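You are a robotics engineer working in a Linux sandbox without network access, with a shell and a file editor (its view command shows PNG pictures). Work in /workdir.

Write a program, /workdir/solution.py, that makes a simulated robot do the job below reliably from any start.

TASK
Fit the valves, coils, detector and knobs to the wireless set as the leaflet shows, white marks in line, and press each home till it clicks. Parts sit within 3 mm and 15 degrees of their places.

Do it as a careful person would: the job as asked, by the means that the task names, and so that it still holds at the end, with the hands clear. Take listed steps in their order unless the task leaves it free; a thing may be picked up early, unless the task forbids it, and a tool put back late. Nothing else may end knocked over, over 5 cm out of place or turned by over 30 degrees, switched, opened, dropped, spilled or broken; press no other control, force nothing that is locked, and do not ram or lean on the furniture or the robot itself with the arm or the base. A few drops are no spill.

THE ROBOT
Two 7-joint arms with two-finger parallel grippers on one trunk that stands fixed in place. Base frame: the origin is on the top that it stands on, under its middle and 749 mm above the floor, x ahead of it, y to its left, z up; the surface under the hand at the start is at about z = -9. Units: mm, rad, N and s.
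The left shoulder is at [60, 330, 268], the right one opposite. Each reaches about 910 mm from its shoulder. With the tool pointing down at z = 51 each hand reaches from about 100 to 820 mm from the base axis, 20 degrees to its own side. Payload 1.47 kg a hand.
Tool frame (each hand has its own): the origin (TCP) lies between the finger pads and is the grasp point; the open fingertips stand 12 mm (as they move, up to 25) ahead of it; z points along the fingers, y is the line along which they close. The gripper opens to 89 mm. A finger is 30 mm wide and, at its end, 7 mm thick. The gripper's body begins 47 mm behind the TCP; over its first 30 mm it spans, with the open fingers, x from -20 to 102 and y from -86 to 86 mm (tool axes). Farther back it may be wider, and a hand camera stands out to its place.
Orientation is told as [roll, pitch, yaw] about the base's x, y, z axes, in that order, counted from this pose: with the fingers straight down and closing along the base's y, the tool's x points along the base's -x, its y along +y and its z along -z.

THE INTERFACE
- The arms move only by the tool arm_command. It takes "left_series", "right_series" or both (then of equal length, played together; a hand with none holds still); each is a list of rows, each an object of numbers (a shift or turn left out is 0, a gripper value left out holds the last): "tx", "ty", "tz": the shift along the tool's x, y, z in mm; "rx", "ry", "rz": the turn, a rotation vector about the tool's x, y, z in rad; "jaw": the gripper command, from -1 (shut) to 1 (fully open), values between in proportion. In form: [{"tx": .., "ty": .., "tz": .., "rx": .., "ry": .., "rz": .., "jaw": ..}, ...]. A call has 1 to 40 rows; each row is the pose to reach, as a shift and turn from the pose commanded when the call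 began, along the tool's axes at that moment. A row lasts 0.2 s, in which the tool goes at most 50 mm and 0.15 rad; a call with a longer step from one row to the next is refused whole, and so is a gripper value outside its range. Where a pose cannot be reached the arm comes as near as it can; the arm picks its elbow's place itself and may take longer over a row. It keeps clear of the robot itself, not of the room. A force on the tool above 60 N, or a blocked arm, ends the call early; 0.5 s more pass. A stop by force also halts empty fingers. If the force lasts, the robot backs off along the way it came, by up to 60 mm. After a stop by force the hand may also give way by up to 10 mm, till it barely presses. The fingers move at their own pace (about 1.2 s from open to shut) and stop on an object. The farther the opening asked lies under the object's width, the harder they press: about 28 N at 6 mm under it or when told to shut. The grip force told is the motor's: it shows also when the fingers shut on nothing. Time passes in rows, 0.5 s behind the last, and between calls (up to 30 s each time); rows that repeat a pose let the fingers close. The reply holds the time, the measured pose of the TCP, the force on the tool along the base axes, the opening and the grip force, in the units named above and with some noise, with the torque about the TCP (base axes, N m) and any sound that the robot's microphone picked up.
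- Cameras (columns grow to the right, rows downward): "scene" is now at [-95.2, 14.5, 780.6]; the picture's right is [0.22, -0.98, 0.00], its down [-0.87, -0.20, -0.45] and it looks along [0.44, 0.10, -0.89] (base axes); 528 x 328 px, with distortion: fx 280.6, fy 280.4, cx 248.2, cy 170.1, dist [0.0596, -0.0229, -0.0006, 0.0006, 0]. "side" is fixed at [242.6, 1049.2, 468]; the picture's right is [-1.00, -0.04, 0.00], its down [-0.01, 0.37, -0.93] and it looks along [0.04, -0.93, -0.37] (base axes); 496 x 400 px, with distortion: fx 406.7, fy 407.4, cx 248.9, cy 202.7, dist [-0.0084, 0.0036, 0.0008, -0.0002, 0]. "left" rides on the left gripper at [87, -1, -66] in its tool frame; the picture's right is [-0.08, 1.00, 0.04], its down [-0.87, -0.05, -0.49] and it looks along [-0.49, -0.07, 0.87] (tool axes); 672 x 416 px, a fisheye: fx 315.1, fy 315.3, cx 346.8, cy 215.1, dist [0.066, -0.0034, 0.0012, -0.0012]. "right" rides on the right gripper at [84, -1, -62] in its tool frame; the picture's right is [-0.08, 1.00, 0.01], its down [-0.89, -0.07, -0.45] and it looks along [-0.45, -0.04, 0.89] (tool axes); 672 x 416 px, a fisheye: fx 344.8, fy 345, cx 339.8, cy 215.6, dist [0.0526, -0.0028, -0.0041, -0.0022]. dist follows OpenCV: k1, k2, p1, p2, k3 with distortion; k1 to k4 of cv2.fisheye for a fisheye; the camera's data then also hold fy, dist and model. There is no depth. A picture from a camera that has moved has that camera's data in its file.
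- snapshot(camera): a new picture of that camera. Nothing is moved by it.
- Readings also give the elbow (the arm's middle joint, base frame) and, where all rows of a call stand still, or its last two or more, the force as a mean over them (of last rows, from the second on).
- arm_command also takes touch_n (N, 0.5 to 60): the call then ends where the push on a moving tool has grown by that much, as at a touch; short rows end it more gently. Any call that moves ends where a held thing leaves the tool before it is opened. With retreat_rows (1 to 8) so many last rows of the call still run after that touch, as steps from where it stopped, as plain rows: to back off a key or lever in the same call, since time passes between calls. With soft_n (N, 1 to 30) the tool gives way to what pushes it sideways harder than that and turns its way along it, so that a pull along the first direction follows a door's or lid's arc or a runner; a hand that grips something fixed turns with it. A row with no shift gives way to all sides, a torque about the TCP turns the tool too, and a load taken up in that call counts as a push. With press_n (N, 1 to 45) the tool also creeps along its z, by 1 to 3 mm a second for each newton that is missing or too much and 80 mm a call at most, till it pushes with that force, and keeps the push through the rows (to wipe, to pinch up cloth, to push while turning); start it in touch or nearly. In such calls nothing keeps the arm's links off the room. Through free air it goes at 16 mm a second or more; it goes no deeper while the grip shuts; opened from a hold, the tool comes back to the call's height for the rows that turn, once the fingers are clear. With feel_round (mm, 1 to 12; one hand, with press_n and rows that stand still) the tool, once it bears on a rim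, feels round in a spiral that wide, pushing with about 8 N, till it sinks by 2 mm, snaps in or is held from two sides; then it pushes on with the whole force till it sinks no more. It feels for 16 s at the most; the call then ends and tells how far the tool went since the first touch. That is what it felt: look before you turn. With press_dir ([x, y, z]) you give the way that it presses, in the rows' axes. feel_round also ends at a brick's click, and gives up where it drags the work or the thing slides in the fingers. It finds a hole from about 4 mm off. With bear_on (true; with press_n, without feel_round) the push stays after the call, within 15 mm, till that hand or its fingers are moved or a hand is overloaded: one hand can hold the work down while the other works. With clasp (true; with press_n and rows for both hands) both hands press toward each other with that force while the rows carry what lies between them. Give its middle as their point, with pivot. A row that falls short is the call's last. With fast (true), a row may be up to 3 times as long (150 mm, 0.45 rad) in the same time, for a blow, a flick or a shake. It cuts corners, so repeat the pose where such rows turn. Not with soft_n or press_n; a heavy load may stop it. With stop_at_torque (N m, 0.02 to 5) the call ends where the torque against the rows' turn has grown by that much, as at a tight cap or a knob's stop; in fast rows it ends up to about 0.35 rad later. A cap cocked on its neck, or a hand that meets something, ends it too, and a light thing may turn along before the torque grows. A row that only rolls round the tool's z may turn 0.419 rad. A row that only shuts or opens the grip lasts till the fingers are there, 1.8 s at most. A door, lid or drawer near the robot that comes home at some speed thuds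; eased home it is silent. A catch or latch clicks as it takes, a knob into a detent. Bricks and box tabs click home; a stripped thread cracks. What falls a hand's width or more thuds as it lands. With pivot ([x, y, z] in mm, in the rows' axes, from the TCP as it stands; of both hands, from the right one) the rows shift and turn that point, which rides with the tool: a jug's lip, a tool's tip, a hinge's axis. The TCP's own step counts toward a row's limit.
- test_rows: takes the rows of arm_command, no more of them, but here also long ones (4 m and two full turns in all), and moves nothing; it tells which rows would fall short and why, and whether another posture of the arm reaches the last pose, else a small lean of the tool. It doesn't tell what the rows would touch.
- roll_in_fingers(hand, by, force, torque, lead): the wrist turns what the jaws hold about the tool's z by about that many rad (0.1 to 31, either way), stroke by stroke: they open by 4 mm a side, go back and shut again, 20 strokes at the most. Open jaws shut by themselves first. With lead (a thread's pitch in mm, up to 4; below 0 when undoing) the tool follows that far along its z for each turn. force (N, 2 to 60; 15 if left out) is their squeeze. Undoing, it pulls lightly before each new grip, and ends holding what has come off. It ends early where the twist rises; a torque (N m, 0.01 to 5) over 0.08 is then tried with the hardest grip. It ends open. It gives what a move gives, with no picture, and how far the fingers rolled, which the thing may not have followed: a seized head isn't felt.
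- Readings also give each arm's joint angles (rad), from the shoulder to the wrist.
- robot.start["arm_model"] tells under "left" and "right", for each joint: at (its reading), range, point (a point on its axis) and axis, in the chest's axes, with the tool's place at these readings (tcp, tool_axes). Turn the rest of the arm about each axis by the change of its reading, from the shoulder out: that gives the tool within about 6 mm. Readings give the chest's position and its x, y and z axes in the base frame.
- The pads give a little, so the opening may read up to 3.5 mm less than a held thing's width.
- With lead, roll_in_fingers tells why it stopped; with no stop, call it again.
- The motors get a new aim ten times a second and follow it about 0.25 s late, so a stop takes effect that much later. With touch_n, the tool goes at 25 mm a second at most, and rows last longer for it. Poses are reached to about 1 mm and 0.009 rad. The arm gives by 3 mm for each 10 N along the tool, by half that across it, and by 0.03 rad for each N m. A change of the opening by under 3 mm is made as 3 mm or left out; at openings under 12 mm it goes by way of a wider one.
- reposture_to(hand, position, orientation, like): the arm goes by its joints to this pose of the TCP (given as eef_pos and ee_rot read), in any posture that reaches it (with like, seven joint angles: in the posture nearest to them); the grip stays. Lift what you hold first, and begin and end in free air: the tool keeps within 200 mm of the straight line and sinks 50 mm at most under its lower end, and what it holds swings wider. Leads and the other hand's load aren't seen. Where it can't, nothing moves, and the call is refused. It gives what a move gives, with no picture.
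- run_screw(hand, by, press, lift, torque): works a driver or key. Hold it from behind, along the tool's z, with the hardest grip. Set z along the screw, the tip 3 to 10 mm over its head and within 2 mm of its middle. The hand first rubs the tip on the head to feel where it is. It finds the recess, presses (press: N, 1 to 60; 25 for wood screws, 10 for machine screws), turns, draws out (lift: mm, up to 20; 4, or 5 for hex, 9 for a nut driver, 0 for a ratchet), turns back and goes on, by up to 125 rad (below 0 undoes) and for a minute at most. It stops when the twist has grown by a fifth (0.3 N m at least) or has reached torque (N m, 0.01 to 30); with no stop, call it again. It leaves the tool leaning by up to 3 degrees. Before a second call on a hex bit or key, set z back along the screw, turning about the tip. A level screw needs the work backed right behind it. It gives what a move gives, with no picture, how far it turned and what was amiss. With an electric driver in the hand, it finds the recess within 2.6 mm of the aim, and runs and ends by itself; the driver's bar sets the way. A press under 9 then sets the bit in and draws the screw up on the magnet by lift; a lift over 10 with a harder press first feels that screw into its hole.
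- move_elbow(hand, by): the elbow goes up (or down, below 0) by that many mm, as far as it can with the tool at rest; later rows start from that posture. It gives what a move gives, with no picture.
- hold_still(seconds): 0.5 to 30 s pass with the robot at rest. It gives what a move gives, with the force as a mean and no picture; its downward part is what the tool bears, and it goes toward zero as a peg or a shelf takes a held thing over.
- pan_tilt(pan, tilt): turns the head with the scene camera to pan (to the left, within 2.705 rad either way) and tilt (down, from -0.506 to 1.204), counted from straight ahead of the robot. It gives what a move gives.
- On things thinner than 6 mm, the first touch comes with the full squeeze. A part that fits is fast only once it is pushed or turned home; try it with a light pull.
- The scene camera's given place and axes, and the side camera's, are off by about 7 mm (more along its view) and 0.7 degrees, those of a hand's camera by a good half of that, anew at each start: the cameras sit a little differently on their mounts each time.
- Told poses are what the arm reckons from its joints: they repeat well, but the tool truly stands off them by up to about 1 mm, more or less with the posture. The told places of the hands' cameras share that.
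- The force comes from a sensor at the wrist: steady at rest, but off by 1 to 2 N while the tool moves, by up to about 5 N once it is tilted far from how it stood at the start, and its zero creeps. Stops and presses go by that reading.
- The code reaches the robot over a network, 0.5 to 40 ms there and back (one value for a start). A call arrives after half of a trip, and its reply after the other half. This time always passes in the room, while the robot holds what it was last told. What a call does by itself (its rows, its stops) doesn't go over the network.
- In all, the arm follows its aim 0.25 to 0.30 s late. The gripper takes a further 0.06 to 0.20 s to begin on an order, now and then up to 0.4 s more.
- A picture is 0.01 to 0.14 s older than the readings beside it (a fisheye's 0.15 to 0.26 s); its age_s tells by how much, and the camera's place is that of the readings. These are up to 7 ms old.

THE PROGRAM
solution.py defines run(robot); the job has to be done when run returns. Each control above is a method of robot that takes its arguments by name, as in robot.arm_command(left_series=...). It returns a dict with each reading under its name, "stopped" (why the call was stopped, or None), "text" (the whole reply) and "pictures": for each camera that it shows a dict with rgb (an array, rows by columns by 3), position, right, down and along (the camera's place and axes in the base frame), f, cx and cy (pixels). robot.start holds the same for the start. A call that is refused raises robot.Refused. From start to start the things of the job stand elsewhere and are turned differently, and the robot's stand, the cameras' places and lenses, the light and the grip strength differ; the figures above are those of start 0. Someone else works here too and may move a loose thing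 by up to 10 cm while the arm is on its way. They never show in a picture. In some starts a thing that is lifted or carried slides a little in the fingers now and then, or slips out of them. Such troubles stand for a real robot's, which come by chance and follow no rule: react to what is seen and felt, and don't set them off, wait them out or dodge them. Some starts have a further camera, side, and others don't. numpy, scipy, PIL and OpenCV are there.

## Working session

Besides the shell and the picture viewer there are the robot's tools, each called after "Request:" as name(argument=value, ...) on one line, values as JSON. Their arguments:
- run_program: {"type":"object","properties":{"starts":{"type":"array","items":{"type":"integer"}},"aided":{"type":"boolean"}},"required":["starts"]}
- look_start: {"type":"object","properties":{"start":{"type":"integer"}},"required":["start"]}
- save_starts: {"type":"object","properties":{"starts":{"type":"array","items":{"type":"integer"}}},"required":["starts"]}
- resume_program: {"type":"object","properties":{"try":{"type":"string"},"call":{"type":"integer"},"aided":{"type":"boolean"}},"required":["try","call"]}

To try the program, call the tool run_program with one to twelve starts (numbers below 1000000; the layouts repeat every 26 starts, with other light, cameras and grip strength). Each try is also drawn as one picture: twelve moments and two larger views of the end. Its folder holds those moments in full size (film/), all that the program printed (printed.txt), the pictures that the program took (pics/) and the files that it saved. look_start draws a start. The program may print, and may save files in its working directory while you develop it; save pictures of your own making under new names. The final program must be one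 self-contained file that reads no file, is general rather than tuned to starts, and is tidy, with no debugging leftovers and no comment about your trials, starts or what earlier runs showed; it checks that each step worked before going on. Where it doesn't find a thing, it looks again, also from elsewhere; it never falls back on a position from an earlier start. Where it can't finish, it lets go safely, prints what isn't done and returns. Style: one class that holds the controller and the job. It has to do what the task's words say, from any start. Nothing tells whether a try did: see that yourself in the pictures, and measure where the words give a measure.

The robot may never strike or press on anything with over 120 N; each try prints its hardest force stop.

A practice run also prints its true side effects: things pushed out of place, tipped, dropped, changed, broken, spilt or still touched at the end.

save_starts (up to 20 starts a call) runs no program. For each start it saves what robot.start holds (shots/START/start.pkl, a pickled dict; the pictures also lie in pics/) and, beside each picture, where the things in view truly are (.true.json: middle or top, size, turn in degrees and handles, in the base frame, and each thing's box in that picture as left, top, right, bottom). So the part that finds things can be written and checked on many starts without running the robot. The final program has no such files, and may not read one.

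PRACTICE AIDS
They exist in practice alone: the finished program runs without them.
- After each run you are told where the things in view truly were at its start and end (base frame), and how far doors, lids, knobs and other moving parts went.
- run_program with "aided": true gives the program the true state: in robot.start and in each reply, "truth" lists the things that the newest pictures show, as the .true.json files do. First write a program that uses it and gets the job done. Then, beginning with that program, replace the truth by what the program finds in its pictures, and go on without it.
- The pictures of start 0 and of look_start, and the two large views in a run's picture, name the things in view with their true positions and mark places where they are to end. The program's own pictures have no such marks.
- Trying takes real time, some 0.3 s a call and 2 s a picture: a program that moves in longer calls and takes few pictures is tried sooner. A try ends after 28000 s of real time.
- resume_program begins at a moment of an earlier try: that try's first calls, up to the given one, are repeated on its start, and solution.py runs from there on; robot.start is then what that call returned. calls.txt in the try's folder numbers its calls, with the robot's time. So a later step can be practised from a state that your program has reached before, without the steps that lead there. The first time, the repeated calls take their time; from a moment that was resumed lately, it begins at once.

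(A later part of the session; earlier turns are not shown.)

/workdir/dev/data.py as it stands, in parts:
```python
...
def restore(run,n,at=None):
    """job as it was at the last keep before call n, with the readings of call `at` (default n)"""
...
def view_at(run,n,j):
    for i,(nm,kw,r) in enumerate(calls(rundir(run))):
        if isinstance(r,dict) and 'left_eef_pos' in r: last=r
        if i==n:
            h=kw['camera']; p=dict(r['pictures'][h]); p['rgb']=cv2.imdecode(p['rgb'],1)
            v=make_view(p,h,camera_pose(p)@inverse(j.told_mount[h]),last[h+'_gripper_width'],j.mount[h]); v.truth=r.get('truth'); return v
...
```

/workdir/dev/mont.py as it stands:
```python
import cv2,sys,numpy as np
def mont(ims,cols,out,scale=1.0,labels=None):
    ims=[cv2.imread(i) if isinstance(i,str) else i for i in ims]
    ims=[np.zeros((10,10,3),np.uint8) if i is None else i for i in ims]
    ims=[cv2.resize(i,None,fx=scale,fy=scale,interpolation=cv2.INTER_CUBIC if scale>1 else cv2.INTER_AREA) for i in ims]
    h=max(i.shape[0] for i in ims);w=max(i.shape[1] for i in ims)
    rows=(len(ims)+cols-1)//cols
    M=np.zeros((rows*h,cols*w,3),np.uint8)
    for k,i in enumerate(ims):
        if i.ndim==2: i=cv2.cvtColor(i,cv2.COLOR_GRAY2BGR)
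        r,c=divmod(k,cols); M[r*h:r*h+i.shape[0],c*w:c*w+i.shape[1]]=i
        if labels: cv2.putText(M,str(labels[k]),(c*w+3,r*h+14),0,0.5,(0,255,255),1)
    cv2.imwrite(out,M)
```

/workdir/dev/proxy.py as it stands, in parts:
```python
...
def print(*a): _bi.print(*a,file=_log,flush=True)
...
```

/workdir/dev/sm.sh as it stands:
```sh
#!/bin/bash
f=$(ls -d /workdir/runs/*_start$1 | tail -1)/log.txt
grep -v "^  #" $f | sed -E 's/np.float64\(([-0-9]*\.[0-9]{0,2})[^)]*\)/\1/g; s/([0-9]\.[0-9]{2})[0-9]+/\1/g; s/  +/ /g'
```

Request:
run_program(starts=[344,348,351,352,353,354,355,356,358,359,360,361])

```text
start 344: the program ran to its end; ended at 1272 s after 829 calls; force stops 0; side effects: none; picture: runs/025_start344/film.png
truly, at the start (base frame, mm): wireless set middle [231.0, -103.0, 34.0], turned 94.0 degrees; green valve middle [445.0, -15.0, 8.0], turned 80.0 degrees; red valve middle [467.0, -271.0, 8.0], turned -64.0 degrees; blue valve middle [481.0, -371.0, 8.0], turned 155.0 degrees; yellow valve middle [449.0, -151.0, 8.0], turned 97.0 degrees; orange coil middle [257.0, 365.0, -1.0], turned -148.0 degrees; purple coil middle [127.0, 234.0, 0.0], turned -65.0 degrees; crystal detector middle [231.0, 178.0, 0.0], turned -112.0 degrees; tuning knob middle [553.0, 312.0, 3.0], turned 122.0 degrees; small knob middle [192.0, 134.0, 3.0], turned 157.0 degrees; tuning knob middle [375.0, 281.0, 3.0], turned 51.0 degrees; coil block middle [346.0, 161.0, 1.0], turned -91.0 degrees; valve block middle [357.0, -388.0, -3.0], turned -86.0 degrees; leaflet middle [644.0, 6.0, 116.0], turned -95.0 degrees
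truly, at the end (base frame, mm): wireless set middle [231.0, -103.0, 34.0], turned 94.0 degrees; green valve middle [181.0, -34.0, 105.0], turned 93.0 degrees; red valve middle [190.0, -165.0, 105.0], turned 95.0 degrees; blue valve middle [177.0, 31.0, 105.0], turned 94.0 degrees; yellow valve middle [186.0, -100.0, 106.0], turned 93.0 degrees; orange coil middle [193.0, -238.0, 106.0], turned -87.0 degrees; purple coil middle [278.0, -233.0, 100.0], turned -86.0 degrees; crystal detector middle [273.0, -160.0, 86.0], turned 94.0 degrees; tuning knob middle [271.0, -86.0, 75.0], turned 93.0 degrees; small knob middle [267.0, -25.0, 75.0], turned 170.0 degrees; tuning knob middle [263.0, 37.0, 75.0], turned 94.0 degrees
drag crystal detector [-12.  28.   0.] [-0. -0. -1.]
drag purple coil [214.  51.   0.] [-0.32  0.63 -0.71]
TROUBLE purple coil the set did not show where it had stood
TROUBLE purple coil the set did not show where it had stood
TROUBLE purple coil the set did not show where it had stood
TROUBLE orange coil the left arm finds no way to its goal
real 1762 cpu 186

start 348: the program ran to its end; ended at 1331 s after 907 calls; force stops 0; side effects: none; picture: runs/025_start348/film.png
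truly, at the start (base frame, mm): wireless set middle [518.0, -201.0, 37.0], turned -134.0 degrees; green valve middle [877.0, 95.0, 11.0], turned 99.0 degrees; red valve middle [768.0, -185.0, 11.0], turned 112.0 degrees; blue valve middle [921.0, -238.0, 11.0], turned -108.0 degrees; yellow valve middle [699.0, 74.0, 11.0], turned -152.0 degrees; orange coil middle [546.0, 104.0, 3.0], turned 85.0 degrees; purple coil middle [236.0, -162.0, 3.0], turned 35.0 degrees; crystal detector middle [213.0, -52.0, 3.0], turned 170.0 degrees; tuning knob middle [132.0, -227.0, 6.0], turned 58.0 degrees; small knob middle [165.0, 163.0, 6.0], turned 7.0 degrees; tuning knob middle [154.0, 73.0, 6.0], turned -21.0 degrees; coil block middle [309.0, 4.0, 4.0], turned -4.0 degrees; leaflet middle [668.0, 259.0, 128.0], turned -2.0 degrees
truly, at the end (base frame, mm): wireless set middle [518.0, -201.0, 37.0], turned -134.0 degrees; green valve middle [501.0, -284.0, 108.0], turned -135.0 degrees; red valve middle [592.0, -190.0, 108.0], turned -134.0 degrees; blue valve middle [456.0, -331.0, 108.0], turned -135.0 degrees; yellow valve middle [547.0, -237.0, 108.0], turned -133.0 degrees; orange coil middle [643.0, -138.0, 109.0], turned -133.0 degrees; purple coil middle [582.0, -80.0, 102.0], turned 46.0 degrees; crystal detector middle [532.0, -132.0, 89.0], turned 46.0 degrees; tuning knob middle [394.0, -271.0, 78.0], turned -133.0 degrees; small knob middle [436.0, -227.0, 78.0], turned 49.0 degrees; tuning knob middle [479.0, -183.0, 78.0], turned -134.0 degrees
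TROUBLE crystal detector the fingers missed it
TROUBLE crystal detector the set did not show where it had stood
TROUBLE crystal detector the set did not show where it had stood
drag green valve [-220.   13.    0.] [ 0.46 -0.12 -0.88]
drag blue valve [-17.  25.   0.] [ 0.7  -0.04 -0.71]
real 1850 cpu 203

start 351: the program ran to its end; ended at 1227 s after 821 calls; force stops 0; side effects: none; picture: runs/025_start351/film.png
truly, at the start (base frame, mm): wireless set middle [321.0, -77.0, 38.0], turned -105.0 degrees; green valve middle [463.0, -78.0, 12.0], turned 161.0 degrees; red valve middle [46.0, -148.0, 12.0], turned -15.0 degrees; blue valve middle [165.0, -423.0, 12.0], turned -159.0 degrees; yellow valve middle [387.0, -360.0, 12.0], turned 114.0 degrees; orange coil middle [586.0, 193.0, 4.0], turned -173.0 degrees; purple coil middle [313.0, 443.0, 4.0], turned 165.0 degrees; crystal detector middle [139.0, 201.0, 4.0], turned 176.0 degrees; tuning knob middle [510.0, 166.0, 7.0], turned 31.0 degrees; small knob middle [249.0, 221.0, 7.0], turned -7.0 degrees; tuning knob middle [446.0, 289.0, 7.0], turned 177.0 degrees; leaflet middle [597.0, -122.0, 122.0], turned -102.0 degrees; coil block middle [387.0, 195.0, 5.0], turned -107.0 degrees; valve block middle [257.0, -383.0, 1.0], turned -82.0 degrees
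truly, at the end (base frame, mm): wireless set middle [321.0, -77.0, 38.0], turned -105.0 degrees; green valve middle [347.0, -157.0, 108.0], turned -104.0 degrees; red valve middle [380.0, -32.0, 108.0], turned -106.0 degrees; blue valve middle [330.0, -219.0, 108.0], turned -106.0 degrees; yellow valve middle [363.0, -94.0, 108.0], turned -105.0 degrees; orange coil middle [398.0, 37.0, 108.0], turned -105.0 degrees; purple coil middle [318.0, 59.0, 102.0], turned 75.0 degrees; crystal detector middle [300.0, -11.0, 89.0], turned 75.0 degrees; tuning knob middle [248.0, -197.0, 78.0], turned -105.0 degrees; small knob middle [264.0, -139.0, 78.0], turned -18.0 degrees; tuning knob middle [279.0, -81.0, 78.0], turned -105.0 degrees
drag crystal detector [ 31. -95.   0.] [-0.34  0.33 -0.88]
drag green valve [ 71. 208.   0.] [-0.3  -0.17 -0.94]
real 1678 cpu 178

start 352: the program ran to its end; ended at 1128 s after 755 calls; force stops 0; side effects: none; picture: runs/025_start352/film.png
truly, at the start (base frame, mm): wireless set middle [307.0, 75.0, 39.0], turned 79.0 degrees; green valve middle [457.0, -74.0, 14.0], turned -2.0 degrees; red valve middle [417.0, -186.0, 13.0], turned -106.0 degrees; blue valve middle [287.0, -363.0, 13.0], turned -174.0 degrees; yellow valve middle [107.0, -102.0, 14.0], turned 153.0 degrees; orange coil middle [419.0, 470.0, 5.0], turned 30.0 degrees; purple coil middle [494.0, 221.0, 5.0], turned 103.0 degrees; crystal detector middle [272.0, 385.0, 6.0], turned 52.0 degrees; tuning knob middle [195.0, 430.0, 9.0], turned 3.0 degrees; small knob middle [92.0, 166.0, 9.0], turned 138.0 degrees; tuning knob middle [571.0, 411.0, 9.0], turned -174.0 degrees; leaflet middle [628.0, 1.0, 137.0], turned -104.0 degrees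; coil block middle [406.0, 314.0, 7.0], turned -95.0 degrees; valve block middle [258.0, -210.0, 3.0], turned -86.0 degrees
truly, at the end (base frame, mm): wireless set middle [307.0, 75.0, 39.0], turned 79.0 degrees; green valve middle [277.0, 151.0, 108.0], turned 79.0 degrees; red valve middle [254.0, 27.0, 107.0], turned 80.0 degrees; blue valve middle [288.0, 213.0, 107.0], turned 78.0 degrees; yellow valve middle [265.0, 89.0, 108.0], turned 78.0 degrees; orange coil middle [240.0, -42.0, 108.0], turned -100.0 degrees; purple coil middle [319.0, -57.0, 102.0], turned 79.0 degrees; crystal detector middle [332.0, 12.0, 89.0], turned -101.0 degrees; tuning knob middle [370.0, 197.0, 78.0], turned 80.0 degrees; small knob middle [359.0, 139.0, 78.0], turned 111.0 degrees; tuning knob middle [348.0, 82.0, 78.0], turned 79.0 degrees
real 1588 cpu 159

start 353: the program ran to its end; ended at 1153 s after 785 calls; force stops 0; side effects: none; picture: runs/025_start353/film.png
truly, at the start (base frame, mm): wireless set middle [331.0, 19.0, 40.0], turned -84.0 degrees; green valve middle [159.0, -102.0, 15.0], turned 77.0 degrees; red valve middle [485.0, -9.0, 15.0], turned -23.0 degrees; blue valve middle [263.0, -256.0, 16.0], turned 40.0 degrees; yellow valve middle [169.0, -278.0, 16.0], turned -154.0 degrees; orange coil middle [294.0, 455.0, 7.0], turned 86.0 degrees; purple coil middle [451.0, 462.0, 7.0], turned -145.0 degrees; crystal detector middle [171.0, -10.0, 8.0], turned -100.0 degrees; tuning knob middle [70.0, 70.0, 11.0], turned 122.0 degrees; small knob middle [452.0, 307.0, 11.0], turned 143.0 degrees; tuning knob middle [96.0, 218.0, 11.0], turned 151.0 degrees; valve block middle [385.0, -262.0, 5.0], turned 95.0 degrees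; leaflet middle [646.0, 35.0, 138.0], turned -81.0 degrees; coil block middle [337.0, 292.0, 9.0], turned -92.0 degrees
truly, at the end (base frame, mm): wireless set middle [331.0, 19.0, 40.0], turned -84.0 degrees; green valve middle [383.0, -43.0, 107.0], turned -83.0 degrees; red valve middle [368.0, 80.0, 107.0], turned -83.0 degrees; blue valve middle [389.0, -104.0, 107.0], turned -83.0 degrees; yellow valve middle [375.0, 18.0, 107.0], turned -84.0 degrees; orange coil middle [361.0, 148.0, 107.0], turned -83.0 degrees; purple coil middle [282.0, 139.0, 101.0], turned -84.0 degrees; crystal detector middle [290.0, 71.0, 89.0], turned 96.0 degrees; tuning knob middle [308.0, -113.0, 78.0], turned -83.0 degrees; small knob middle [302.0, -56.0, 78.0], turned 61.0 degrees; tuning knob middle [295.0, 1.0, 78.0], turned -84.0 degrees
TROUBLE tuning knob it is no longer where it was
real 1636 cpu 160

start 354: the program ran to its end; ended at 1125 s after 748 calls; force stops 0; side effects: none; picture: runs/025_start354/film.png
truly, at the start (base frame, mm): 
truly, at the end (base frame, mm): wireless set middle [318.0, 98.0, 33.0], turned -95.0 degrees; green valve middle [355.0, 27.0, 100.0], turned -95.0 degrees; red valve middle [366.0, 149.0, 100.0], turned -96.0 degrees; blue valve middle [350.0, -35.0, 100.0], turned -96.0 degrees; yellow valve middle [361.0, 88.0, 100.0], turned -95.0 degrees; orange coil middle [373.0, 218.0, 101.0], turned -95.0 degrees; purple coil middle [294.0, 225.0, 95.0], turned -95.0 degrees; crystal detector middle [287.0, 157.0, 82.0], turned -95.0 degrees; tuning knob middle [268.0, -27.0, 72.0], turned -95.0 degrees; small knob middle [274.0, 30.0, 72.0], turned 146.0 degrees; tuning knob middle [279.0, 88.0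, 72.0], turned -96.0 degrees
TROUBLE crystal detector it slipped out of the fingers
rake yellow valve [31. 63.  0.] [-0.46  0.13 -0.88]
real 1575 cpu 167

start 355: the program ran to its end; ended at 1369 s after 893 calls; force stops 0; side effects: none; picture: runs/025_start355/film.png
truly, at the start (base frame, mm): wireless set middle [332.0, -179.0, 40.0], turned -51.0 degrees; green valve middle [610.0, -299.0, 14.0], turned 126.0 degrees; red valve middle [411.0, -561.0, 14.0], turned 21.0 degrees; blue valve middle [301.0, -438.0, 14.0], turned -139.0 degrees; yellow valve middle [560.0, -522.0, 14.0], turned 155.0 degrees; orange coil middle [122.0, -40.0, 5.0], turned -117.0 degrees; purple coil middle [46.0, 107.0, 5.0], turned -76.0 degrees; crystal detector middle [94.0, -189.0, 6.0], turned -82.0 degrees; tuning knob middle [134.0, 213.0, 9.0], turned -25.0 degrees; small knob middle [429.0, -97.0, 9.0], turned 58.0 degrees; tuning knob middle [249.0, 215.0, 9.0], turned -43.0 degrees; leaflet middle [568.0, 26.0, 138.0], turned -48.0 degrees; valve block middle [502.0, -388.0, 2.0], turned -52.0 degrees; coil block middle [188.0, 60.0, 7.0], turned -46.0 degrees
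truly, at the end (base frame, mm): wireless set middle [332.0, -179.0, 40.0], turned -51.0 degrees; green valve middle [413.0, -206.0, 112.0], turned -52.0 degrees; red valve middle [331.0, -104.0, 112.0], turned -51.0 degrees; blue valve middle [454.0, -257.0, 112.0], turned -51.0 degrees; yellow valve middle [372.0, -155.0, 112.0], turned -52.0 degrees; orange coil middle [286.0, -47.0, 112.0], turned -51.0 degrees; purple coil middle [219.0, -99.0, 106.0], turned -51.0 degrees; crystal detector middle [265.0, -157.0, 92.0], turned -52.0 degrees; tuning knob middle [310.0, -216.0, 81.0], turned -49.0 degrees; small knob middle [348.0, -264.0, 81.0], turned 6.0 degrees; tuning knob middle [387.0, -312.0, 81.0], turned -52.0 degrees
PRESS small knob False 25 -4.9
drag orange coil [-26. -15.   0.] [-0.3  -0.17 -0.94]
drag orange coil [  -7. -100.    0.] [-0.3  -0.17 -0.94]
real 1886 cpu 184

start 356: the program ran to its end; ended at 1119 s after 756 calls; force stops 0; side effects: none; picture: runs/025_start356/film.png
truly, at the start (base frame, mm): wireless set middle [307.0, 5.0, 40.0], turned 79.0 degrees; green valve middle [314.0, -368.0, 20.0], turned -89.0 degrees; red valve middle [143.0, -186.0, 14.0], turned 87.0 degrees; blue valve middle [472.0, -178.0, 14.0], turned -120.0 degrees; yellow valve middle [495.0, -297.0, 14.0], turned 42.0 degrees; orange coil middle [430.0, 416.0, 6.0], turned -176.0 degrees; purple coil middle [496.0, -16.0, 7.0], turned 47.0 degrees; crystal detector middle [231.0, 282.0, 7.0], turned -78.0 degrees; tuning knob middle [572.0, 346.0, 10.0], turned -110.0 degrees; small knob middle [535.0, 231.0, 10.0], turned -29.0 degrees; tuning knob middle [303.0, 500.0, 10.0], turned 23.0 degrees; coil block middle [418.0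, 260.0, 8.0], turned -84.0 degrees; valve block middle [333.0, -276.0, 4.0], turned -104.0 degrees; leaflet middle [674.0, -43.0, 125.0], turned -91.0 degrees
truly, at the end (base frame, mm): wireless set middle [307.0, 5.0, 40.0], turned 79.0 degrees; green valve middle [277.0, 81.0, 108.0], turned 79.0 degrees; red valve middle [253.0, -42.0, 108.0], turned 78.0 degrees; blue valve middle [289.0, 143.0, 108.0], turned 79.0 degrees; yellow valve middle [265.0, 20.0, 108.0], turned 79.0 degrees; orange coil middle [239.0, -111.0, 109.0], turned 79.0 degrees; purple coil middle [319.0, -126.0, 103.0], turned -101.0 degrees; crystal detector middle [332.0, -58.0, 90.0], turned 79.0 degrees; tuning knob middle [370.0, 127.0, 79.0], turned 79.0 degrees; small knob middle [359.0, 70.0, 79.0], turned -42.0 degrees; tuning knob middle [348.0, 12.0, 79.0], turned 81.0 degrees
PRESS small knob False 27 -6.8
real 1579 cpu 156

start 358: the program ran to its end; ended at 1146 s after 756 calls; force stops 0; side effects: none; picture: runs/025_start358/film.png
truly, at the start (base frame, mm): wireless set middle [384.0, -34.0, 37.0], turned 99.0 degrees; green valve middle [267.0, -421.0, 12.0], turned -141.0 degrees; red valve middle [463.0, -437.0, 12.0], turned 41.0 degrees; blue valve middle [122.0, -147.0, 12.0], turned 94.0 degrees; yellow valve middle [170.0, -214.0, 12.0], turned 105.0 degrees; orange coil middle [279.0, 429.0, 4.0], turned -152.0 degrees; purple coil middle [87.0, 104.0, 4.0], turned 136.0 degrees; crystal detector middle [282.0, 321.0, 5.0], turned -2.0 degrees; tuning knob middle [186.0, 417.0, 8.0], turned -150.0 degrees; small knob middle [425.0, 272.0, 8.0], turned -18.0 degrees; tuning knob middle [377.0, 348.0, 8.0], turned 171.0 degrees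; coil block middle [292.0, 231.0, 6.0], turned -83.0 degrees; leaflet middle [612.0, 17.0, 119.0], turned -85.0 degrees; valve block middle [380.0, -318.0, 2.0], turned -100.0 degrees
truly, at the end (base frame, mm): wireless set middle [384.0, -34.0, 37.0], turned 99.0 degrees; green valve middle [330.0, 25.0, 104.0], turned 99.0 degrees; red valve middle [350.0, -96.0, 104.0], turned 98.0 degrees; blue valve middle [320.0, 87.0, 104.0], turned 99.0 degrees; yellow valve middle [340.0, -35.0, 104.0], turned 100.0 degrees; orange coil middle [361.0, -164.0, 105.0], turned -81.0 degrees; purple coil middle [439.0, -151.0, 99.0], turned 99.0 degrees; crystal detector middle [428.0, -83.0, 86.0], turned -81.0 degrees; tuning knob middle [419.0, -14.0, 75.0], turned 100.0 degrees; small knob middle [410.0, 43.0, 75.0], turned -10.0 degrees; tuning knob middle [400.0, 100.0, 75.0], turned 99.0 degrees
TROUBLE yellow valve it slipped out of the fingers
TROUBLE blue valve it slipped out of the fingers
real 1620 cpu 159

start 359: the program ran to its end; ended at 1130 s after 744 calls; force stops 0; side effects: none; picture: runs/025_start359/film.png
truly, at the start (base frame, mm): wireless set middle [201.0, -62.0, 43.0], turned -87.0 degrees; green valve middle [376.0, -163.0, 16.0], turned -10.0 degrees; red valve middle [393.0, -29.0, 16.0], turned 133.0 degrees; blue valve middle [473.0, -272.0, 16.0], turned -31.0 degrees; yellow valve middle [230.0, -481.0, 16.0], turned 68.0 degrees; orange coil middle [373.0, 303.0, 8.0], turned 82.0 degrees; purple coil middle [96.0, 213.0, 8.0], turned -139.0 degrees; crystal detector middle [422.0, 173.0, 8.0], turned 124.0 degrees; tuning knob middle [202.0, 313.0, 11.0], turned 105.0 degrees; small knob middle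 [341.0, 122.0, 11.0], turned 150.0 degrees; tuning knob middle [261.0, 441.0, 11.0], turned -120.0 degrees; leaflet middle [612.0, -60.0, 123.0], turned -87.0 degrees; coil block middle [283.0, 209.0, 41.0], turned 97.0 degrees; valve block middle [324.0, -335.0, 5.0], turned -82.0 degrees
truly, at the end (base frame, mm): wireless set middle [201.0, -62.0, 43.0], turned -87.0 degrees; green valve middle [251.0, -132.0, 114.0], turned -87.0 degrees; red valve middle [245.0, 0.0, 114.0], turned -88.0 degrees; blue valve middle [254.0, -198.0, 114.0], turned -88.0 degrees; yellow valve middle [248.0, -66.0, 114.0], turned -87.0 degrees; orange coil middle [241.0, 73.0, 115.0], turned -88.0 degrees; purple coil middle [156.0, 69.0, 109.0], turned -87.0 degrees; crystal detector middle [160.0, -4.0, 95.0], turned -88.0 degrees; tuning knob middle [161.0, -79.0, 84.0], turned -87.0 degrees; small knob middle [164.0, -140.0, 84.0], turned 148.0 degrees; tuning knob middle [167.0, -202.0, 84.0], turned -88.0 degrees
drag purple coil [168. 142.   0.] [-0.45 -0.12 -0.88]
real 1568 cpu 151

start 360: the program ran to its end; ended at 1348 s after 875 calls; force stops 0; side effects: none; picture: runs/025_start360/film.png
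truly, at the start (base frame, mm): wireless set middle [276.0, -97.0, 38.0], turned -94.0 degrees; green valve middle [433.0, -401.0, 12.0], turned -37.0 degrees; red valve middle [437.0, -274.0, 12.0], turned -58.0 degrees; blue valve middle [40.0, -434.0, 12.0], turned 121.0 degrees; yellow valve middle [278.0, -517.0, 12.0], turned -44.0 degrees; orange coil middle [477.0, 268.0, 3.0], turned -99.0 degrees; purple coil middle [113.0, -123.0, 3.0], turned -90.0 degrees; crystal detector middle [424.0, 365.0, 4.0], turned 107.0 degrees; tuning knob middle [102.0, 114.0, 7.0], turned 140.0 degrees; small knob middle [349.0, 293.0, 7.0], turned 100.0 degrees; tuning knob middle [180.0, 211.0, 7.0], turned 177.0 degrees; leaflet middle [612.0, -68.0, 136.0], turned -95.0 degrees; valve block middle [284.0, -391.0, 0.0], turned -93.0 degrees; coil block middle [325.0, 153.0, 5.0], turned -93.0 degrees
truly, at the end (base frame, mm): wireless set middle [276.0, -97.0, 38.0], turned -94.0 degrees; green valve middle [318.0, -172.0, 110.0], turned -93.0 degrees; red valve middle [326.0, -40.0, 110.0], turned -95.0 degrees; blue valve middle [312.0, -238.0, 110.0], turned -96.0 degrees; yellow valve middle [322.0, -106.0, 109.0], turned -93.0 degrees; orange coil middle [331.0, 33.0, 110.0], turned -94.0 degrees; purple coil middle [246.0, 39.0, 104.0], turned -94.0 degrees; crystal detector middle [241.0, -35.0, 91.0], turned -94.0 degrees; tuning knob middle [226.0, -232.0, 79.0], turned -94.0 degrees; small knob middle [230.0, -171.0, 79.0], turned 5.0 degrees; tuning knob middle [234.0, -109.0, 79.0], turned -93.0 degrees
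PRESS tuning knob False 35 -4.6
PRESS small knob False 26 -4.9
drag blue valve [99. 13.  0.] [-0.39  0.59 -0.71]
real 1831 cpu 165

start 361: the program ran to its end; ended at 1652 s after 1033 calls; force stops 0; side effects: wireless coil orange on the floor; picture: runs/025_start361/film.png
truly, at the start (base frame, mm): 
truly, at the end (base frame, mm): wireless set middle [324.0, -45.0, 35.0], turned -91.0 degrees; green valve middle [366.0, -112.0, 100.0], turned -89.0 degrees; red valve middle [368.0, 9.0, 100.0], turned -92.0 degrees; blue valve middle [365.0, -172.0, 100.0], turned -91.0 degrees; yellow valve middle [367.0, -51.0, 100.0], turned -92.0 degrees; orange coil middle [297.0, 412.0, -737.0], turned 9.0 degrees; purple coil middle [291.0, 77.0, 95.0], turned -91.0 degrees; crystal detector middle [290.0, 10.0, 83.0], turned -91.0 degrees; tuning knob middle [287.0, -58.0, 72.0], turned -91.0 degrees; small knob middle [287.0, -114.0, 72.0], turned -143.0 degrees; tuning knob middle [286.0, -171.0, 72.0], turned -93.0 degrees
TROUBLE tuning knob it is no longer where it was
drag orange coil [  48. -142.    0.] [-0.17  0.3  -0.94]
LOST orange coil LookupError('it is nowhere to be seen')
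LOST orange coil LookupError('it is nowhere to be seen')
NOT FITTED orange coil
real 2220 cpu 193
```

```bash
cd /workdir/dev; cat lg.sh; grep -n "drag orange" ../runs/025_start361/log.txt; ./lg.sh 361 "drag orange" 28 22 | cut -c1-220
```

```text
#!/bin/bash
# usage: lg.sh run pattern before after [nth]
f=$(ls -d /workdir/runs/*_start$1 | tail -1)/log.txt
n=$(grep -n -E "$2" $f | sed -n "${5:-1}p" | cut -d: -f1)
sed -n "$((n-$3)),$((n+$4))p" $f | sed -E 's/stops so far: [0-9]+, the hardest at [0-9]+ N( \|)?//; s/np.float64\(([-0-9]*\.[0-9]{0,2})[^)]*\)/\1/g; s/\{.seconds.: 0.5\}//; s/\(the readings.*//; s/([0-9]\.[0-9]{2})[0-9]+/\1/g; s/the force on the tool changed by as much.*/TOUCH/' | cut -c1-${W:-230}
513:drag orange coil [  48. -142.    0.] [-0.17  0.3  -0.94]
  #393 press/move/follow r t604.6 p[313.2, 76.0, 106.3] F[-0.9, -0.7, -0.1] w44.4 g21.3  
  #394 press/move/follow r t605.8 p[313.2, 76.2, 104.6] F[-1.1, -0.6, 2.4] w44.4 g21.9  
  #395 press/move/follow r t606.9 p[313.3, 76.5, 104.4] F[-1.2, -1.0, 5.4] w44.4 g21.3  
  #396 press/move/follow r t608.0 p[312.5, 76.3, 103.5] F[-2.5, -2.5, 6.0] w44.4 g21.9  heard: snap
PRESS purple coil [-1.63 -1.88  6.29] -0.23
  #397 press/move/follow r t608.8 p[312.5, 76.2, 103.5] F[-1.1, -0.8, 3.2] w44.4 g21.2  
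  #398 insert/let_go/set_jaw r t609.9 p[312.5, 76.2, 103.5] F[-0.4, -0.6, -0.2] w53.6 g0.0  
  #399 rise/move/follow r t611.6 p[312.0, 76.7, 158.2] F[-0.7, -0.4, -0.1] w53.6 g0.2  
  #400 rise/move/follow r t612.7 p[312.3, 76.4, 198.3] F[-0.8, -0.5, -0.3] w53.6 g0.0  
  #401 travel/<genexpr>/swing r t614.3 p[184.0, 52.6, 155.1] F[-0.6, -0.4, 0.0] w53.6 g0.1  
  #402 travel/move/follow r t615.2 p[183.3, 51.8, 115.2] F[-0.4, -0.6, 0.3] w53.6 g0.1  
  #403 spot/look_at/look r t616.2 p[183.3, 51.7, 115.5] F[-0.5, -0.7, 0.1] w53.6 g0.1  
  #404 spot/look_at/look snap right
  #405 travel/<genexpr>/swing r t618.0 p[152.4, -4.8, 213.9] F[-0.5, -0.2, -0.1] w53.6 g0.0  
  #406 travel/move/follow r t619.3 p[152.2, -4.6, 133.7] F[-0.6, -0.5, -0.1] w53.6 g0.1  
  #407 spot/look_at/look r t620.3 p[152.5, -4.6, 134.3] F[-0.7, -0.6, 0.1] w53.6 g0.1  
  #408 spot/look_at/look snap right
spot orange coil [(0.85, 0, -0.02), (0.5, 0, -0.02)]
located 
  #409 drag/touch/set_jaw l t628.2 p[107.4, 720.1, 401.9] F[0.5, -0.2, -0.2] w0.0 g17.6   cpu 6.1
  #410 <genexpr>/swing/swing r t631.2 p[453.5, -343.0, 264.3] F[-0.8, -0.1, 0.0] w53.6 g0.1  
  #411 travel/<genexpr>/swing r t634.0 p[108.2, -720.1, 402.0] F[-0.8, -0.1, 0.3] w53.6 g0.0  
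  #412 <genexpr>/swing/swing l t636.7 p[438.6, 338.5, 281.5] F[0.3, -0.3, -0.1] w0.0 g18.1  
  #413 travel/<genexpr>/swing l t639.3 p[121.1, 7.9, 167.2] F[0.7, -0.3, -0.4] w0.0 g17.7  
  #414 travel/move/follow l t640.6 p[121.6, 8.4, 88.0] F[0.4, -0.2, 0.0] w0.0 g18.4  
  #415 touch/move/follow l t642.2 p[121.5, 8.0, 62.4] F[0.5, -0.3, -0.2] w0.0 g17.9 {'touch_n': 4} 
  #416 touch/move/follow l t644.9 p[121.6, 8.6, 36.1] F[0.6, -0.3, -0.3] w0.0 g17.8 {'touch_n': 3} 
  #417 touch/move/follow l t646.3 p[122.2, 8.1, 32.3] F[0.7, -0.4, -0.1] w0.0 g17.9 {'touch_n': 3} stopped in row 4 (left hand): TOUCH
drag orange coil [  48. -142.    0.] [-0.17  0.3  -0.94]
  #418 drag/move/follow l t653.9 p[170.1, -134.2, 25.0] F[-0.1, 1.1, 5.9] w0.0 g16.4 {'press_n': 5} 
  #419 rise/move/follow l t654.8 p[170.0, -133.7, 78.3] F[0.4, -0.2, -1.0] w0.0 g15.8  
  #420 travel/<genexpr>/swing l t657.4 p[213.2, -177.3, 126.1] F[0.4, -0.5, -0.6] w0.0 g15.3   cpu 1.5
  #421 spot/look_at/look l t658.4 p[213.4, -177.0, 126.0] F[0.3, -0.2, -0.8] w0.0 g15.9  
  #422 spot/look_at/look snap left
  #423 rise/move/follow l t659.8 p[213.8, -177.0, 205.6] F[0.2, -0.3, -0.6] w0.0 g16.7  
  #424 travel/<genexpr>/swing l t662.3 p[465.3, 327.7, 360.5] F[0.3, -0.4, -0.5] w0.0 g16.1  
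  #425 travel/<genexpr>/swing l t664.4 p[228.9, -85.7, 312.6] F[0.2, -0.3, -0.6] w0.0 g15.8  
  #426 travel/move/follow l t666.8 p[229.5, -84.8, 113.7] F[0.1, 0.0, -0.2] w0.0 g16.1  
  #427 spot/look_at/look l t667.8 p[230.0, -84.8, 113.6] F[0.0, -0.1, -0.3] w0.0 g16.3  
  #428 spot/look_at/look snap left
spot orange coil [(0.04, 60, 1.0), (-0.02, 103, 1.0), (-0.05, 59, -0.02)]
  #429 travel/<genexpr>/swing l t673.9 p[278.1, -85.6, 222.8] F[0.2, -0.4, -0.6] w0.0 g16.1   cpu 4.9
  #430 spot/look_at/look l t674.9 p[278.6, -85.6, 222.7] F[0.5, -0.2, -0.5] w0.0 g16.4  
  #431 spot/look_at/look snap left
  #432 <genexpr>/swing/swing l t677.1 p[496.3, 389.2, 310.0] F[0.4, -0.3, -0.3] w0.0 g16.3  
  #433 travel/<genexpr>/swing l t680.0 p[108.0, 720.0, 401.6] F[0.5, -0.3, -0.7] w0.0 g15.5  
  #434 travel/<genexpr>/swing r t682.1 p[245.7, -318.1, 159.6] F[-0.7, -0.1, -0.1] w53.6 g0.1  
  #435 spot/look_at/look r t683.1 p[246.4, -317.9, 159.7] F[-0.6, -0.3, -0.1] w53.6 g0.0  
  #436 spot/look_at/look snap right
spot orange coil [(0.07, 89, 0.98), (0.05, 79, 1.0), (0.03, 114, 1.0)]
  #437 travel/<genexpr>/swing r t690.4 p[108.2, -720.3, 401.7] F[-0.5, -0.5, 0.0] w53.6 g0.1   cpu 5.4
```

View /workdir/runs/025_start361/film.png

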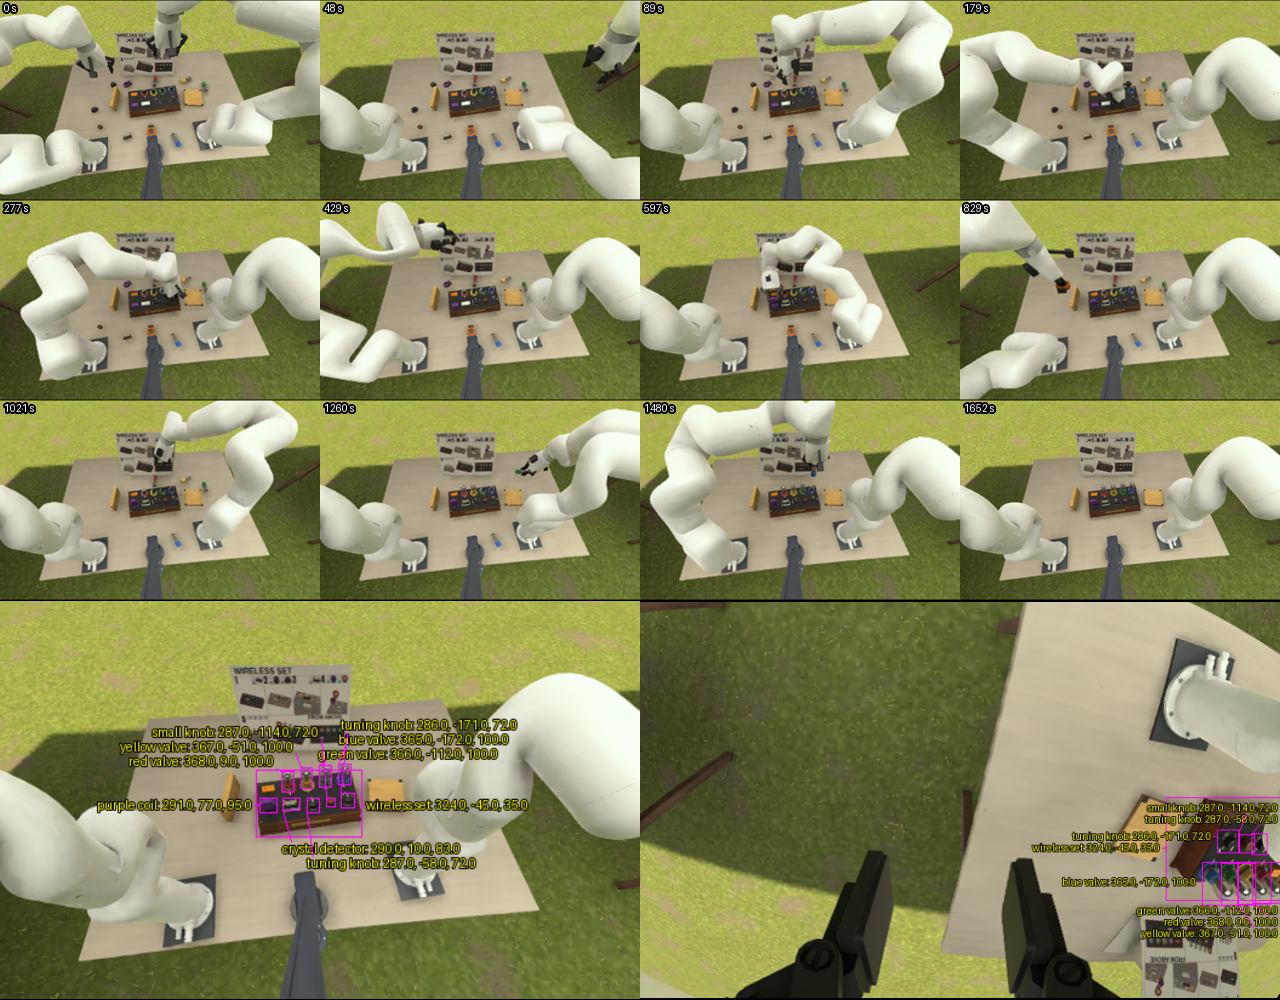

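```bash
cd /workdir/dev; cat > tmp.py <<'E'
from data import *
j,p=restore('025_start361',420); print(j.scale,j.table,p.name,p.pose)
ims=[view_at('025_start361',n,j).rgb for n in (408,422,428,431)]
cv2.imwrite('../v/a.png',np.uint8(np.vstack([np.hstack(ims[:2]),np.hstack(ims[2:])]))[...,::-1])
E
OMP_NUM_THREADS=1 python3 tmp.py; grep -n "thud" ../runs/025_start361/log.txt | cut -c1-200; grep -h -A2 "^drag .* coil" ../runs/02*/log.txt | cut -c1-120 | grep -v "^--" | paste - - - | sed -E 's/ +/ /g' | cut -c1-250
```

```text
0.9714445792758746 -5.240436305679928 orange coil [[ -0.07  -0.02  -1.   164.11]
 [ -1.     0.     0.07   0.07]
 [ -0.     1.    -0.02   3.88]
 [  0.     0.     0.     1.  ]]
919:  #768 swing/glide/follow r t1252.3 p[398.2, -420.0, 127.6] F[-0.7, -0.5, -0.4] w34.8 g17.7  heard: thud
drag purple coil [214.6 48.44 0. ] 23.7 [-0.31 0.63 -0.71]	 #356 drag/move/follow l t553.5 p[332.6, 273.9, 24.9] F[-3.8, -1.0, 5.5] w0.0 g22.3 {'press_n': 5} 	 #357 rise/move/follow l t554.5 p[332.4, 274.2, 78.3] F[-1.5, -0.3, -1.4] w0.0 g22.9 
drag purple coil [ 23.73 -18.35 0. ] 35.3 [-0.45 0.12 -0.88]	 #335 drag/move/follow l t515.9 p[120.4, 183.6, 44.3] F[-2.2, 0.9, 7.2] w0.0 g19.9 {'press_n': 5} 	 #336 rise/move/follow l t516.9 p[121.3, 183.2, 97.4] F[-0.4, 0.0, 0.2] w0.0 g19.3 
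drag purple coil [ 98.42 196.76 0. ] 21.2 [-0.29 0.17 -0.94]	 #355 drag/move/follow l t557.6 p[135.5, 249.0, 40.4] F[-1.5, -1.1, 3.2] w0.0 g20.4 {'press_n': 5} left hand out of rea	 #356 rise/move/follow l t559.4 p[135.6, 249.5, 94.2] F[-0.3, -0.1, -
drag purple coil [132.37 175.72 0. ] 21.7 [ 0.12 0.46 -0.88]	 #407 drag/move/follow l t666.2 p[283.6, 412.1, 44.4] F[-2.4, -2.0, 5.9] w0.0 g19.9 {'press_n': 5} 	 #408 rise/move/follow l t667.2 p[284.0, 412.4, 97.5] F[-0.4, 0.3, -2.9] w0.0 g20.3 
drag orange coil [60.59 79.55 0. ] 25.6 [-0.3 -0.16 -0.94]	 #391 drag/move/follow r t617.8 p[185.7, 83.4, 31.7] F[-1.0, -2.0, 4.9] w0.0 g22.1 {'press_n': 5} 	 #392 rise/move/follow r t618.8 p[185.1, 83.0, 83.7] F[-0.3, -0.9, -0.5] w0.0 g22.4 
drag purple coil [214. 52. 0.] [-0.39 0.58 -0.71]	 #355 drag/move/follow l t558.2 p[331.1, 275.2, 24.6] F[-3.2, -0.4, 4.7] w0.0 g21.7 {'press_n': 5} 	 #356 rise/move/follow l t559.2 p[330.9, 275.7, 78.4] F[-1.0, 0.1, -0.6] w0.0 g22.6 
drag orange coil [-23. -20. 0.] [-0.3 -0.17 -0.94]	 #473 drag/move/follow r t768.8 p[114.5, -60.8, 39.7] F[1.9, 1.1, 5.3] w0.0 g20.9 {'press_n': 5} 	 #474 rise/move/follow r t769.7 p[113.1, -63.3, 91.4] F[-0.4, -0.6, -0.7] w0.0 g21.2 
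drag orange coil [-27. -54. 0.] [-0.33 0.33 -0.88]	 #501 drag/move/follow r t836.1 p[56.2, -109.1, 34.3] F[1.3, 0.8, 3.6] w0.0 g20.9 {'press_n': 5} 	 #502 rise/move/follow r t837.2 p[54.6, -110.1, 88.3] F[0.1, -0.6, -0.2] w0.0 g21.1 
drag orange coil [ 1. -30. -0.] [-0.3 -0.17 -0.94]	 #557 drag/move/follow r t943.1 p[106.0, -64.7, 39.2] F[-1.5, 1.0, 6.2] w0.0 g21.1 {'press_n': 5} 	 #558 rise/move/follow r t944.1 p[105.5, -67.3, 91.5] F[-0.7, -0.7, -0.8] w0.0 g21.1 
drag orange coil [ 17. -58. -0.] [-0.34 0.01 -0.94]	 #609 drag/move/follow l t1051.8 p[95.0, -147.0, 41.9] F[-0.3, 1.1, 5.2] w0.0 g19.6 {'press_n': 5} 	 #610 rise/move/follow l t1052.8 p[95.0, -145.8, 95.4] F[0.0, -0.2, 0.5] w0.0 g19.9 
drag purple coil [168. 143. 0.] [-0.46 -0.12 -0.88]	 #269 drag/move/follow l t429.4 p[266.7, 344.4, 44.3] F[-1.2, -1.8, 5.6] w0.0 g22.3 {'press_n': 5} 	 #270 rise/move/follow l t430.4 p[266.9, 344.7, 98.0] F[-0.3, 0.2, -0.9] w0.0 g22.8 
drag orange coil [-39. 216. 0.] [ 0. -0. -1.]	 #307 drag/move/follow l t448.7 p[356.7, 611.6, 21.9] F[-0.3, -5.0, 7.0] w0.0 g21.5 {'press_n': 5} 	 #308 rise/move/follow l t449.6 p[355.9, 611.6, 74.9] F[0.0, -0.7, -0.1] w0.0 g21.5 
drag orange coil [ -4. 220. 0.] [-0.29 -0.17 -0.94]	 #332 drag/move/follow l t496.2 p[391.4, 566.4, 35.7] F[0.4, -2.3, 4.6] w0.0 g22.0 {'press_n': 5} 	 #333 rise/move/follow l t497.2 p[390.2, 566.1, 88.0] F[-0.1, -0.6, -0.1] w0.0 g21.6 
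drag purple coil [30. 4. 0.] [-0. 0. -1.]	 #295 drag/move/follow r t470.1 p[440.5, 14.6, 34.6] F[-1.1, -0.2, 5.2] w0.0 g22.3 {'press_n': 5} 	 #296 rise/move/follow r t471.1 p[439.8, 13.5, 86.6] F[0.0, -0.1, -0.1] w0.0 g22.8 
drag purple coil [214. 51. 0.] [-0.32 0.63 -0.71]	 #303 drag/move/follow l t483.4 p[330.5, 276.5, 28.2] F[-1.4, 0.3, 3.8] w0.0 g22.4 {'press_n': 5} 	 #304 rise/move/follow l t484.3 p[330.1, 276.8, 82.4] F[-0.5, 0.8, -0.2] w0.0 g22.9 
drag orange coil [-26. -15. 0.] [-0.3 -0.17 -0.94]	 #499 drag/move/follow r t788.9 p[110.9, -59.4, 39.6] F[0.1, -0.8, 4.9] w0.0 g23.3 {'press_n': 5} 	 #500 rise/move/follow r t789.9 p[109.6, -61.2, 92.4] F[0.2, -0.6, 0.1] w0.0 g22.7 
drag orange coil [ -7. -100. 0.] [-0.3 -0.17 -0.94]	 #516 drag/move/follow r t822.3 p[96.1, -160.9, 43.3] F[-0.2, -0.5, 5.9] w0.0 g22.4 {'press_n': 5} 	 #517 rise/move/follow r t823.3 p[95.3, -162.3, 96.5] F[0.0, -0.7, -0.3] w0.0 g22.9 
drag purple coil [168. 142. 0.] [-0.45 -0.12 -0.88]	 #307 drag/move/follow l t481.9 p[267.6, 345.3, 44.7] F[0.1, -0.4, 6.1] w0.0 g19.5 {'press_n': 5} 	 #308 rise/move/follow l t482.8 p[266.7, 345.5, 98.4] F[0.2, 0.7, -0.2] w0.0 g20.1 
drag orange coil [ 48. -142. 0.] [-0.17 0.3 -0.94]	 #418 drag/move/follow l t653.9 p[170.1, -134.2, 25.0] F[-0.1, 1.1, 5.9] w0.0 g16.4 {'press_n': 5} 	 #419 rise/move/follow l t654.8 p[170.0, -133.7, 78.3] F[0.4, -0.2, -1.0] w0.0 g15.8 
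```

View /workdir/v/a.png

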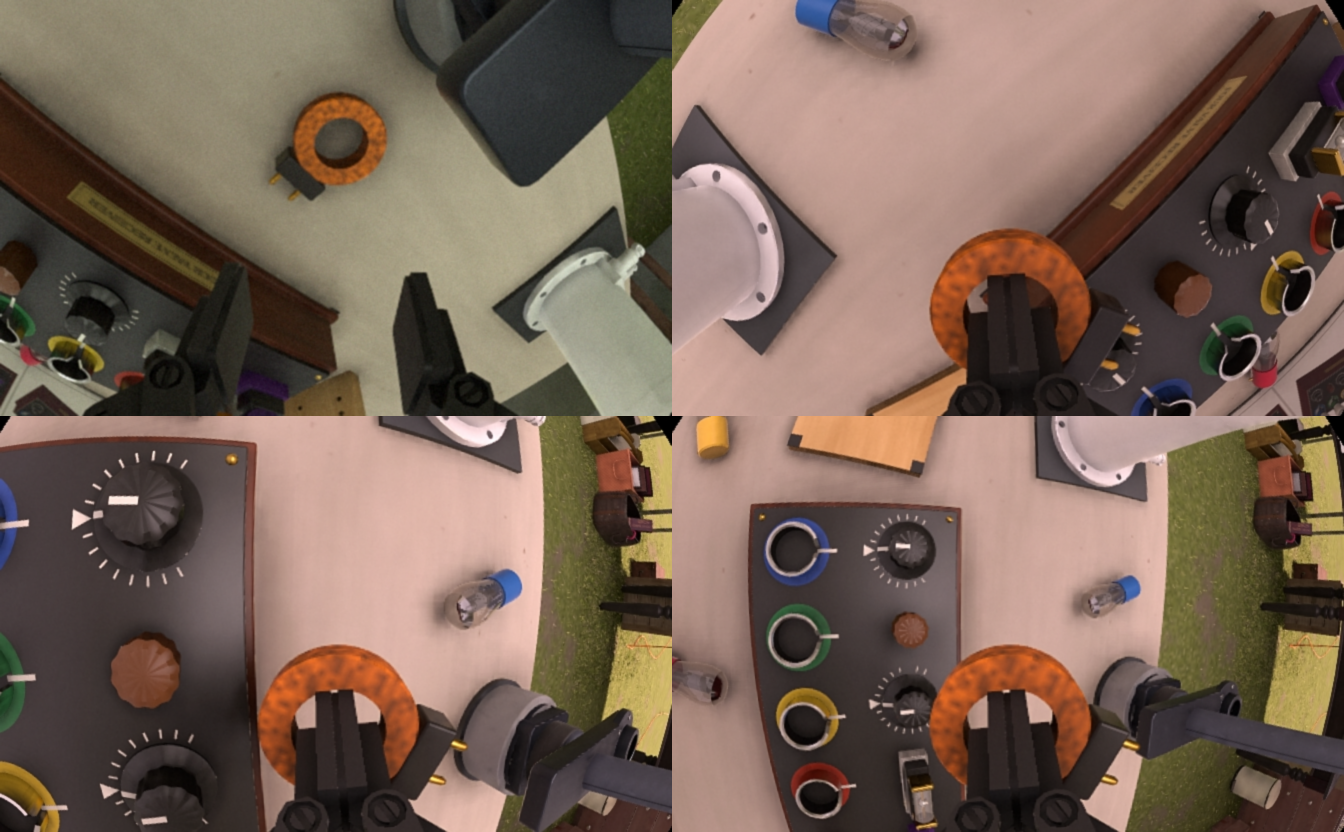

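```bash
cd /workdir/dev; ./lg.sh 361 "thud" 8 2 | cut -c1-200; ./sm.sh 344 | grep -B3 -A1 "did not show" | cut -c1-160;  ./sm.sh 348 | grep -B3 -A1 "TROUBLE" | cut -c1-160
```

```text
  #762 rise/move/follow r t1240.1 p[364.5, -430.9, 85.5] F[-0.8, -0.6, -0.4] w34.8 g17.2  
  #763 next_step/take/look r t1241.1 p[364.5, -430.8, 86.3] F[-0.7, -0.6, -0.7] w34.8 g17.7  
  #764 next_step/take/look snap right
in hand 0.56  0.81
grip [-0.03 -0.01 -0.03] [ 0. -0. -0.] 
GOAL green valve False 5.3 [ 564.   -340.     -5.24]
  #765 rise/move/follow r t1244.4 p[364.6, -430.1, 125.4] F[-0.7, -0.7, 0.0] w34.8 g17.5   cpu 2.3
  #766 travel/<genexpr>/swing REFUSED it found no way there; nothing moved
  #768 swing/glide/follow r t1252.3 p[398.2, -420.0, 127.6] F[-0.7, -0.5, -0.4] w34.8 g17.7  heard: thud
  #770 swing/glide/follow r t1260.3 p[434.7, -407.4, 126.3] F[-0.4, -0.7, -0.5] w34.8 g17.3  
  #772 swing/glide/follow r t1268.2 p[472.4, -393.3, 123.8] F[-1.0, -0.9, -0.5] w34.8 g17.8  
in hand 0.92 1.17
grip [0. 0.02 0. ] [-0.01 -0. 0.01] 
deck 0.16 [-0.91 -0.45 0. ]
TROUBLE purple coil the set did not show where it had stood
GOAL purple coil True 3.7 [ 277.45 -232.15 74.25]
--
in hand 0.91 1.16
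grip [-0.01 0.03 -0.01] [-0.01 0. 0.01] 
deck 0.20 [ 0.2 -1.11 -0. ]
TROUBLE purple coil the set did not show where it had stood
GOAL purple coil True 6.7 [ 277.4 -232.15 74.04]
--
in hand 0.92 1.17
grip [-0.04 0.02 -0.04] [-0.01 -0. 0.02] 
deck 0.19 [-0.07 -0.98 0.01]
TROUBLE purple coil the set did not show where it had stood
GOAL purple coil False 8.4 [468. 332.39 -0.66]
PLAN crystal detector right True 5.7 (90, 0.5) [210.05 -62.69 3.35] [ 531.61 -131.23 77.5 ]
confirm 0.75 (0.39, 0.00)
 both 0.70 (0.20, 0.00) low -0.01 [0. 1. 0.] 
TROUBLE crystal detector the fingers missed it
spot purple coil []
--
in hand 0.93 1.18
grip [0.05 0.03 0.03] [ 0. -0. 0.] 
deck 0.0 [-0.01 0.01 -0. ]
TROUBLE crystal detector the set did not show where it had stood
GOAL crystal detector True 5.4 [ 531.14 -131.54 77. ]
in hand 0.91 1.16
grip [ 0.01 0.1 -0. ] [-0. 0. 0.] 
deck 0.16 [-0.06 0.07 -0. ]
TROUBLE crystal detector the set did not show where it had stood
GOAL crystal detector False 6.9 [ 660. -304.95 2.75]
```

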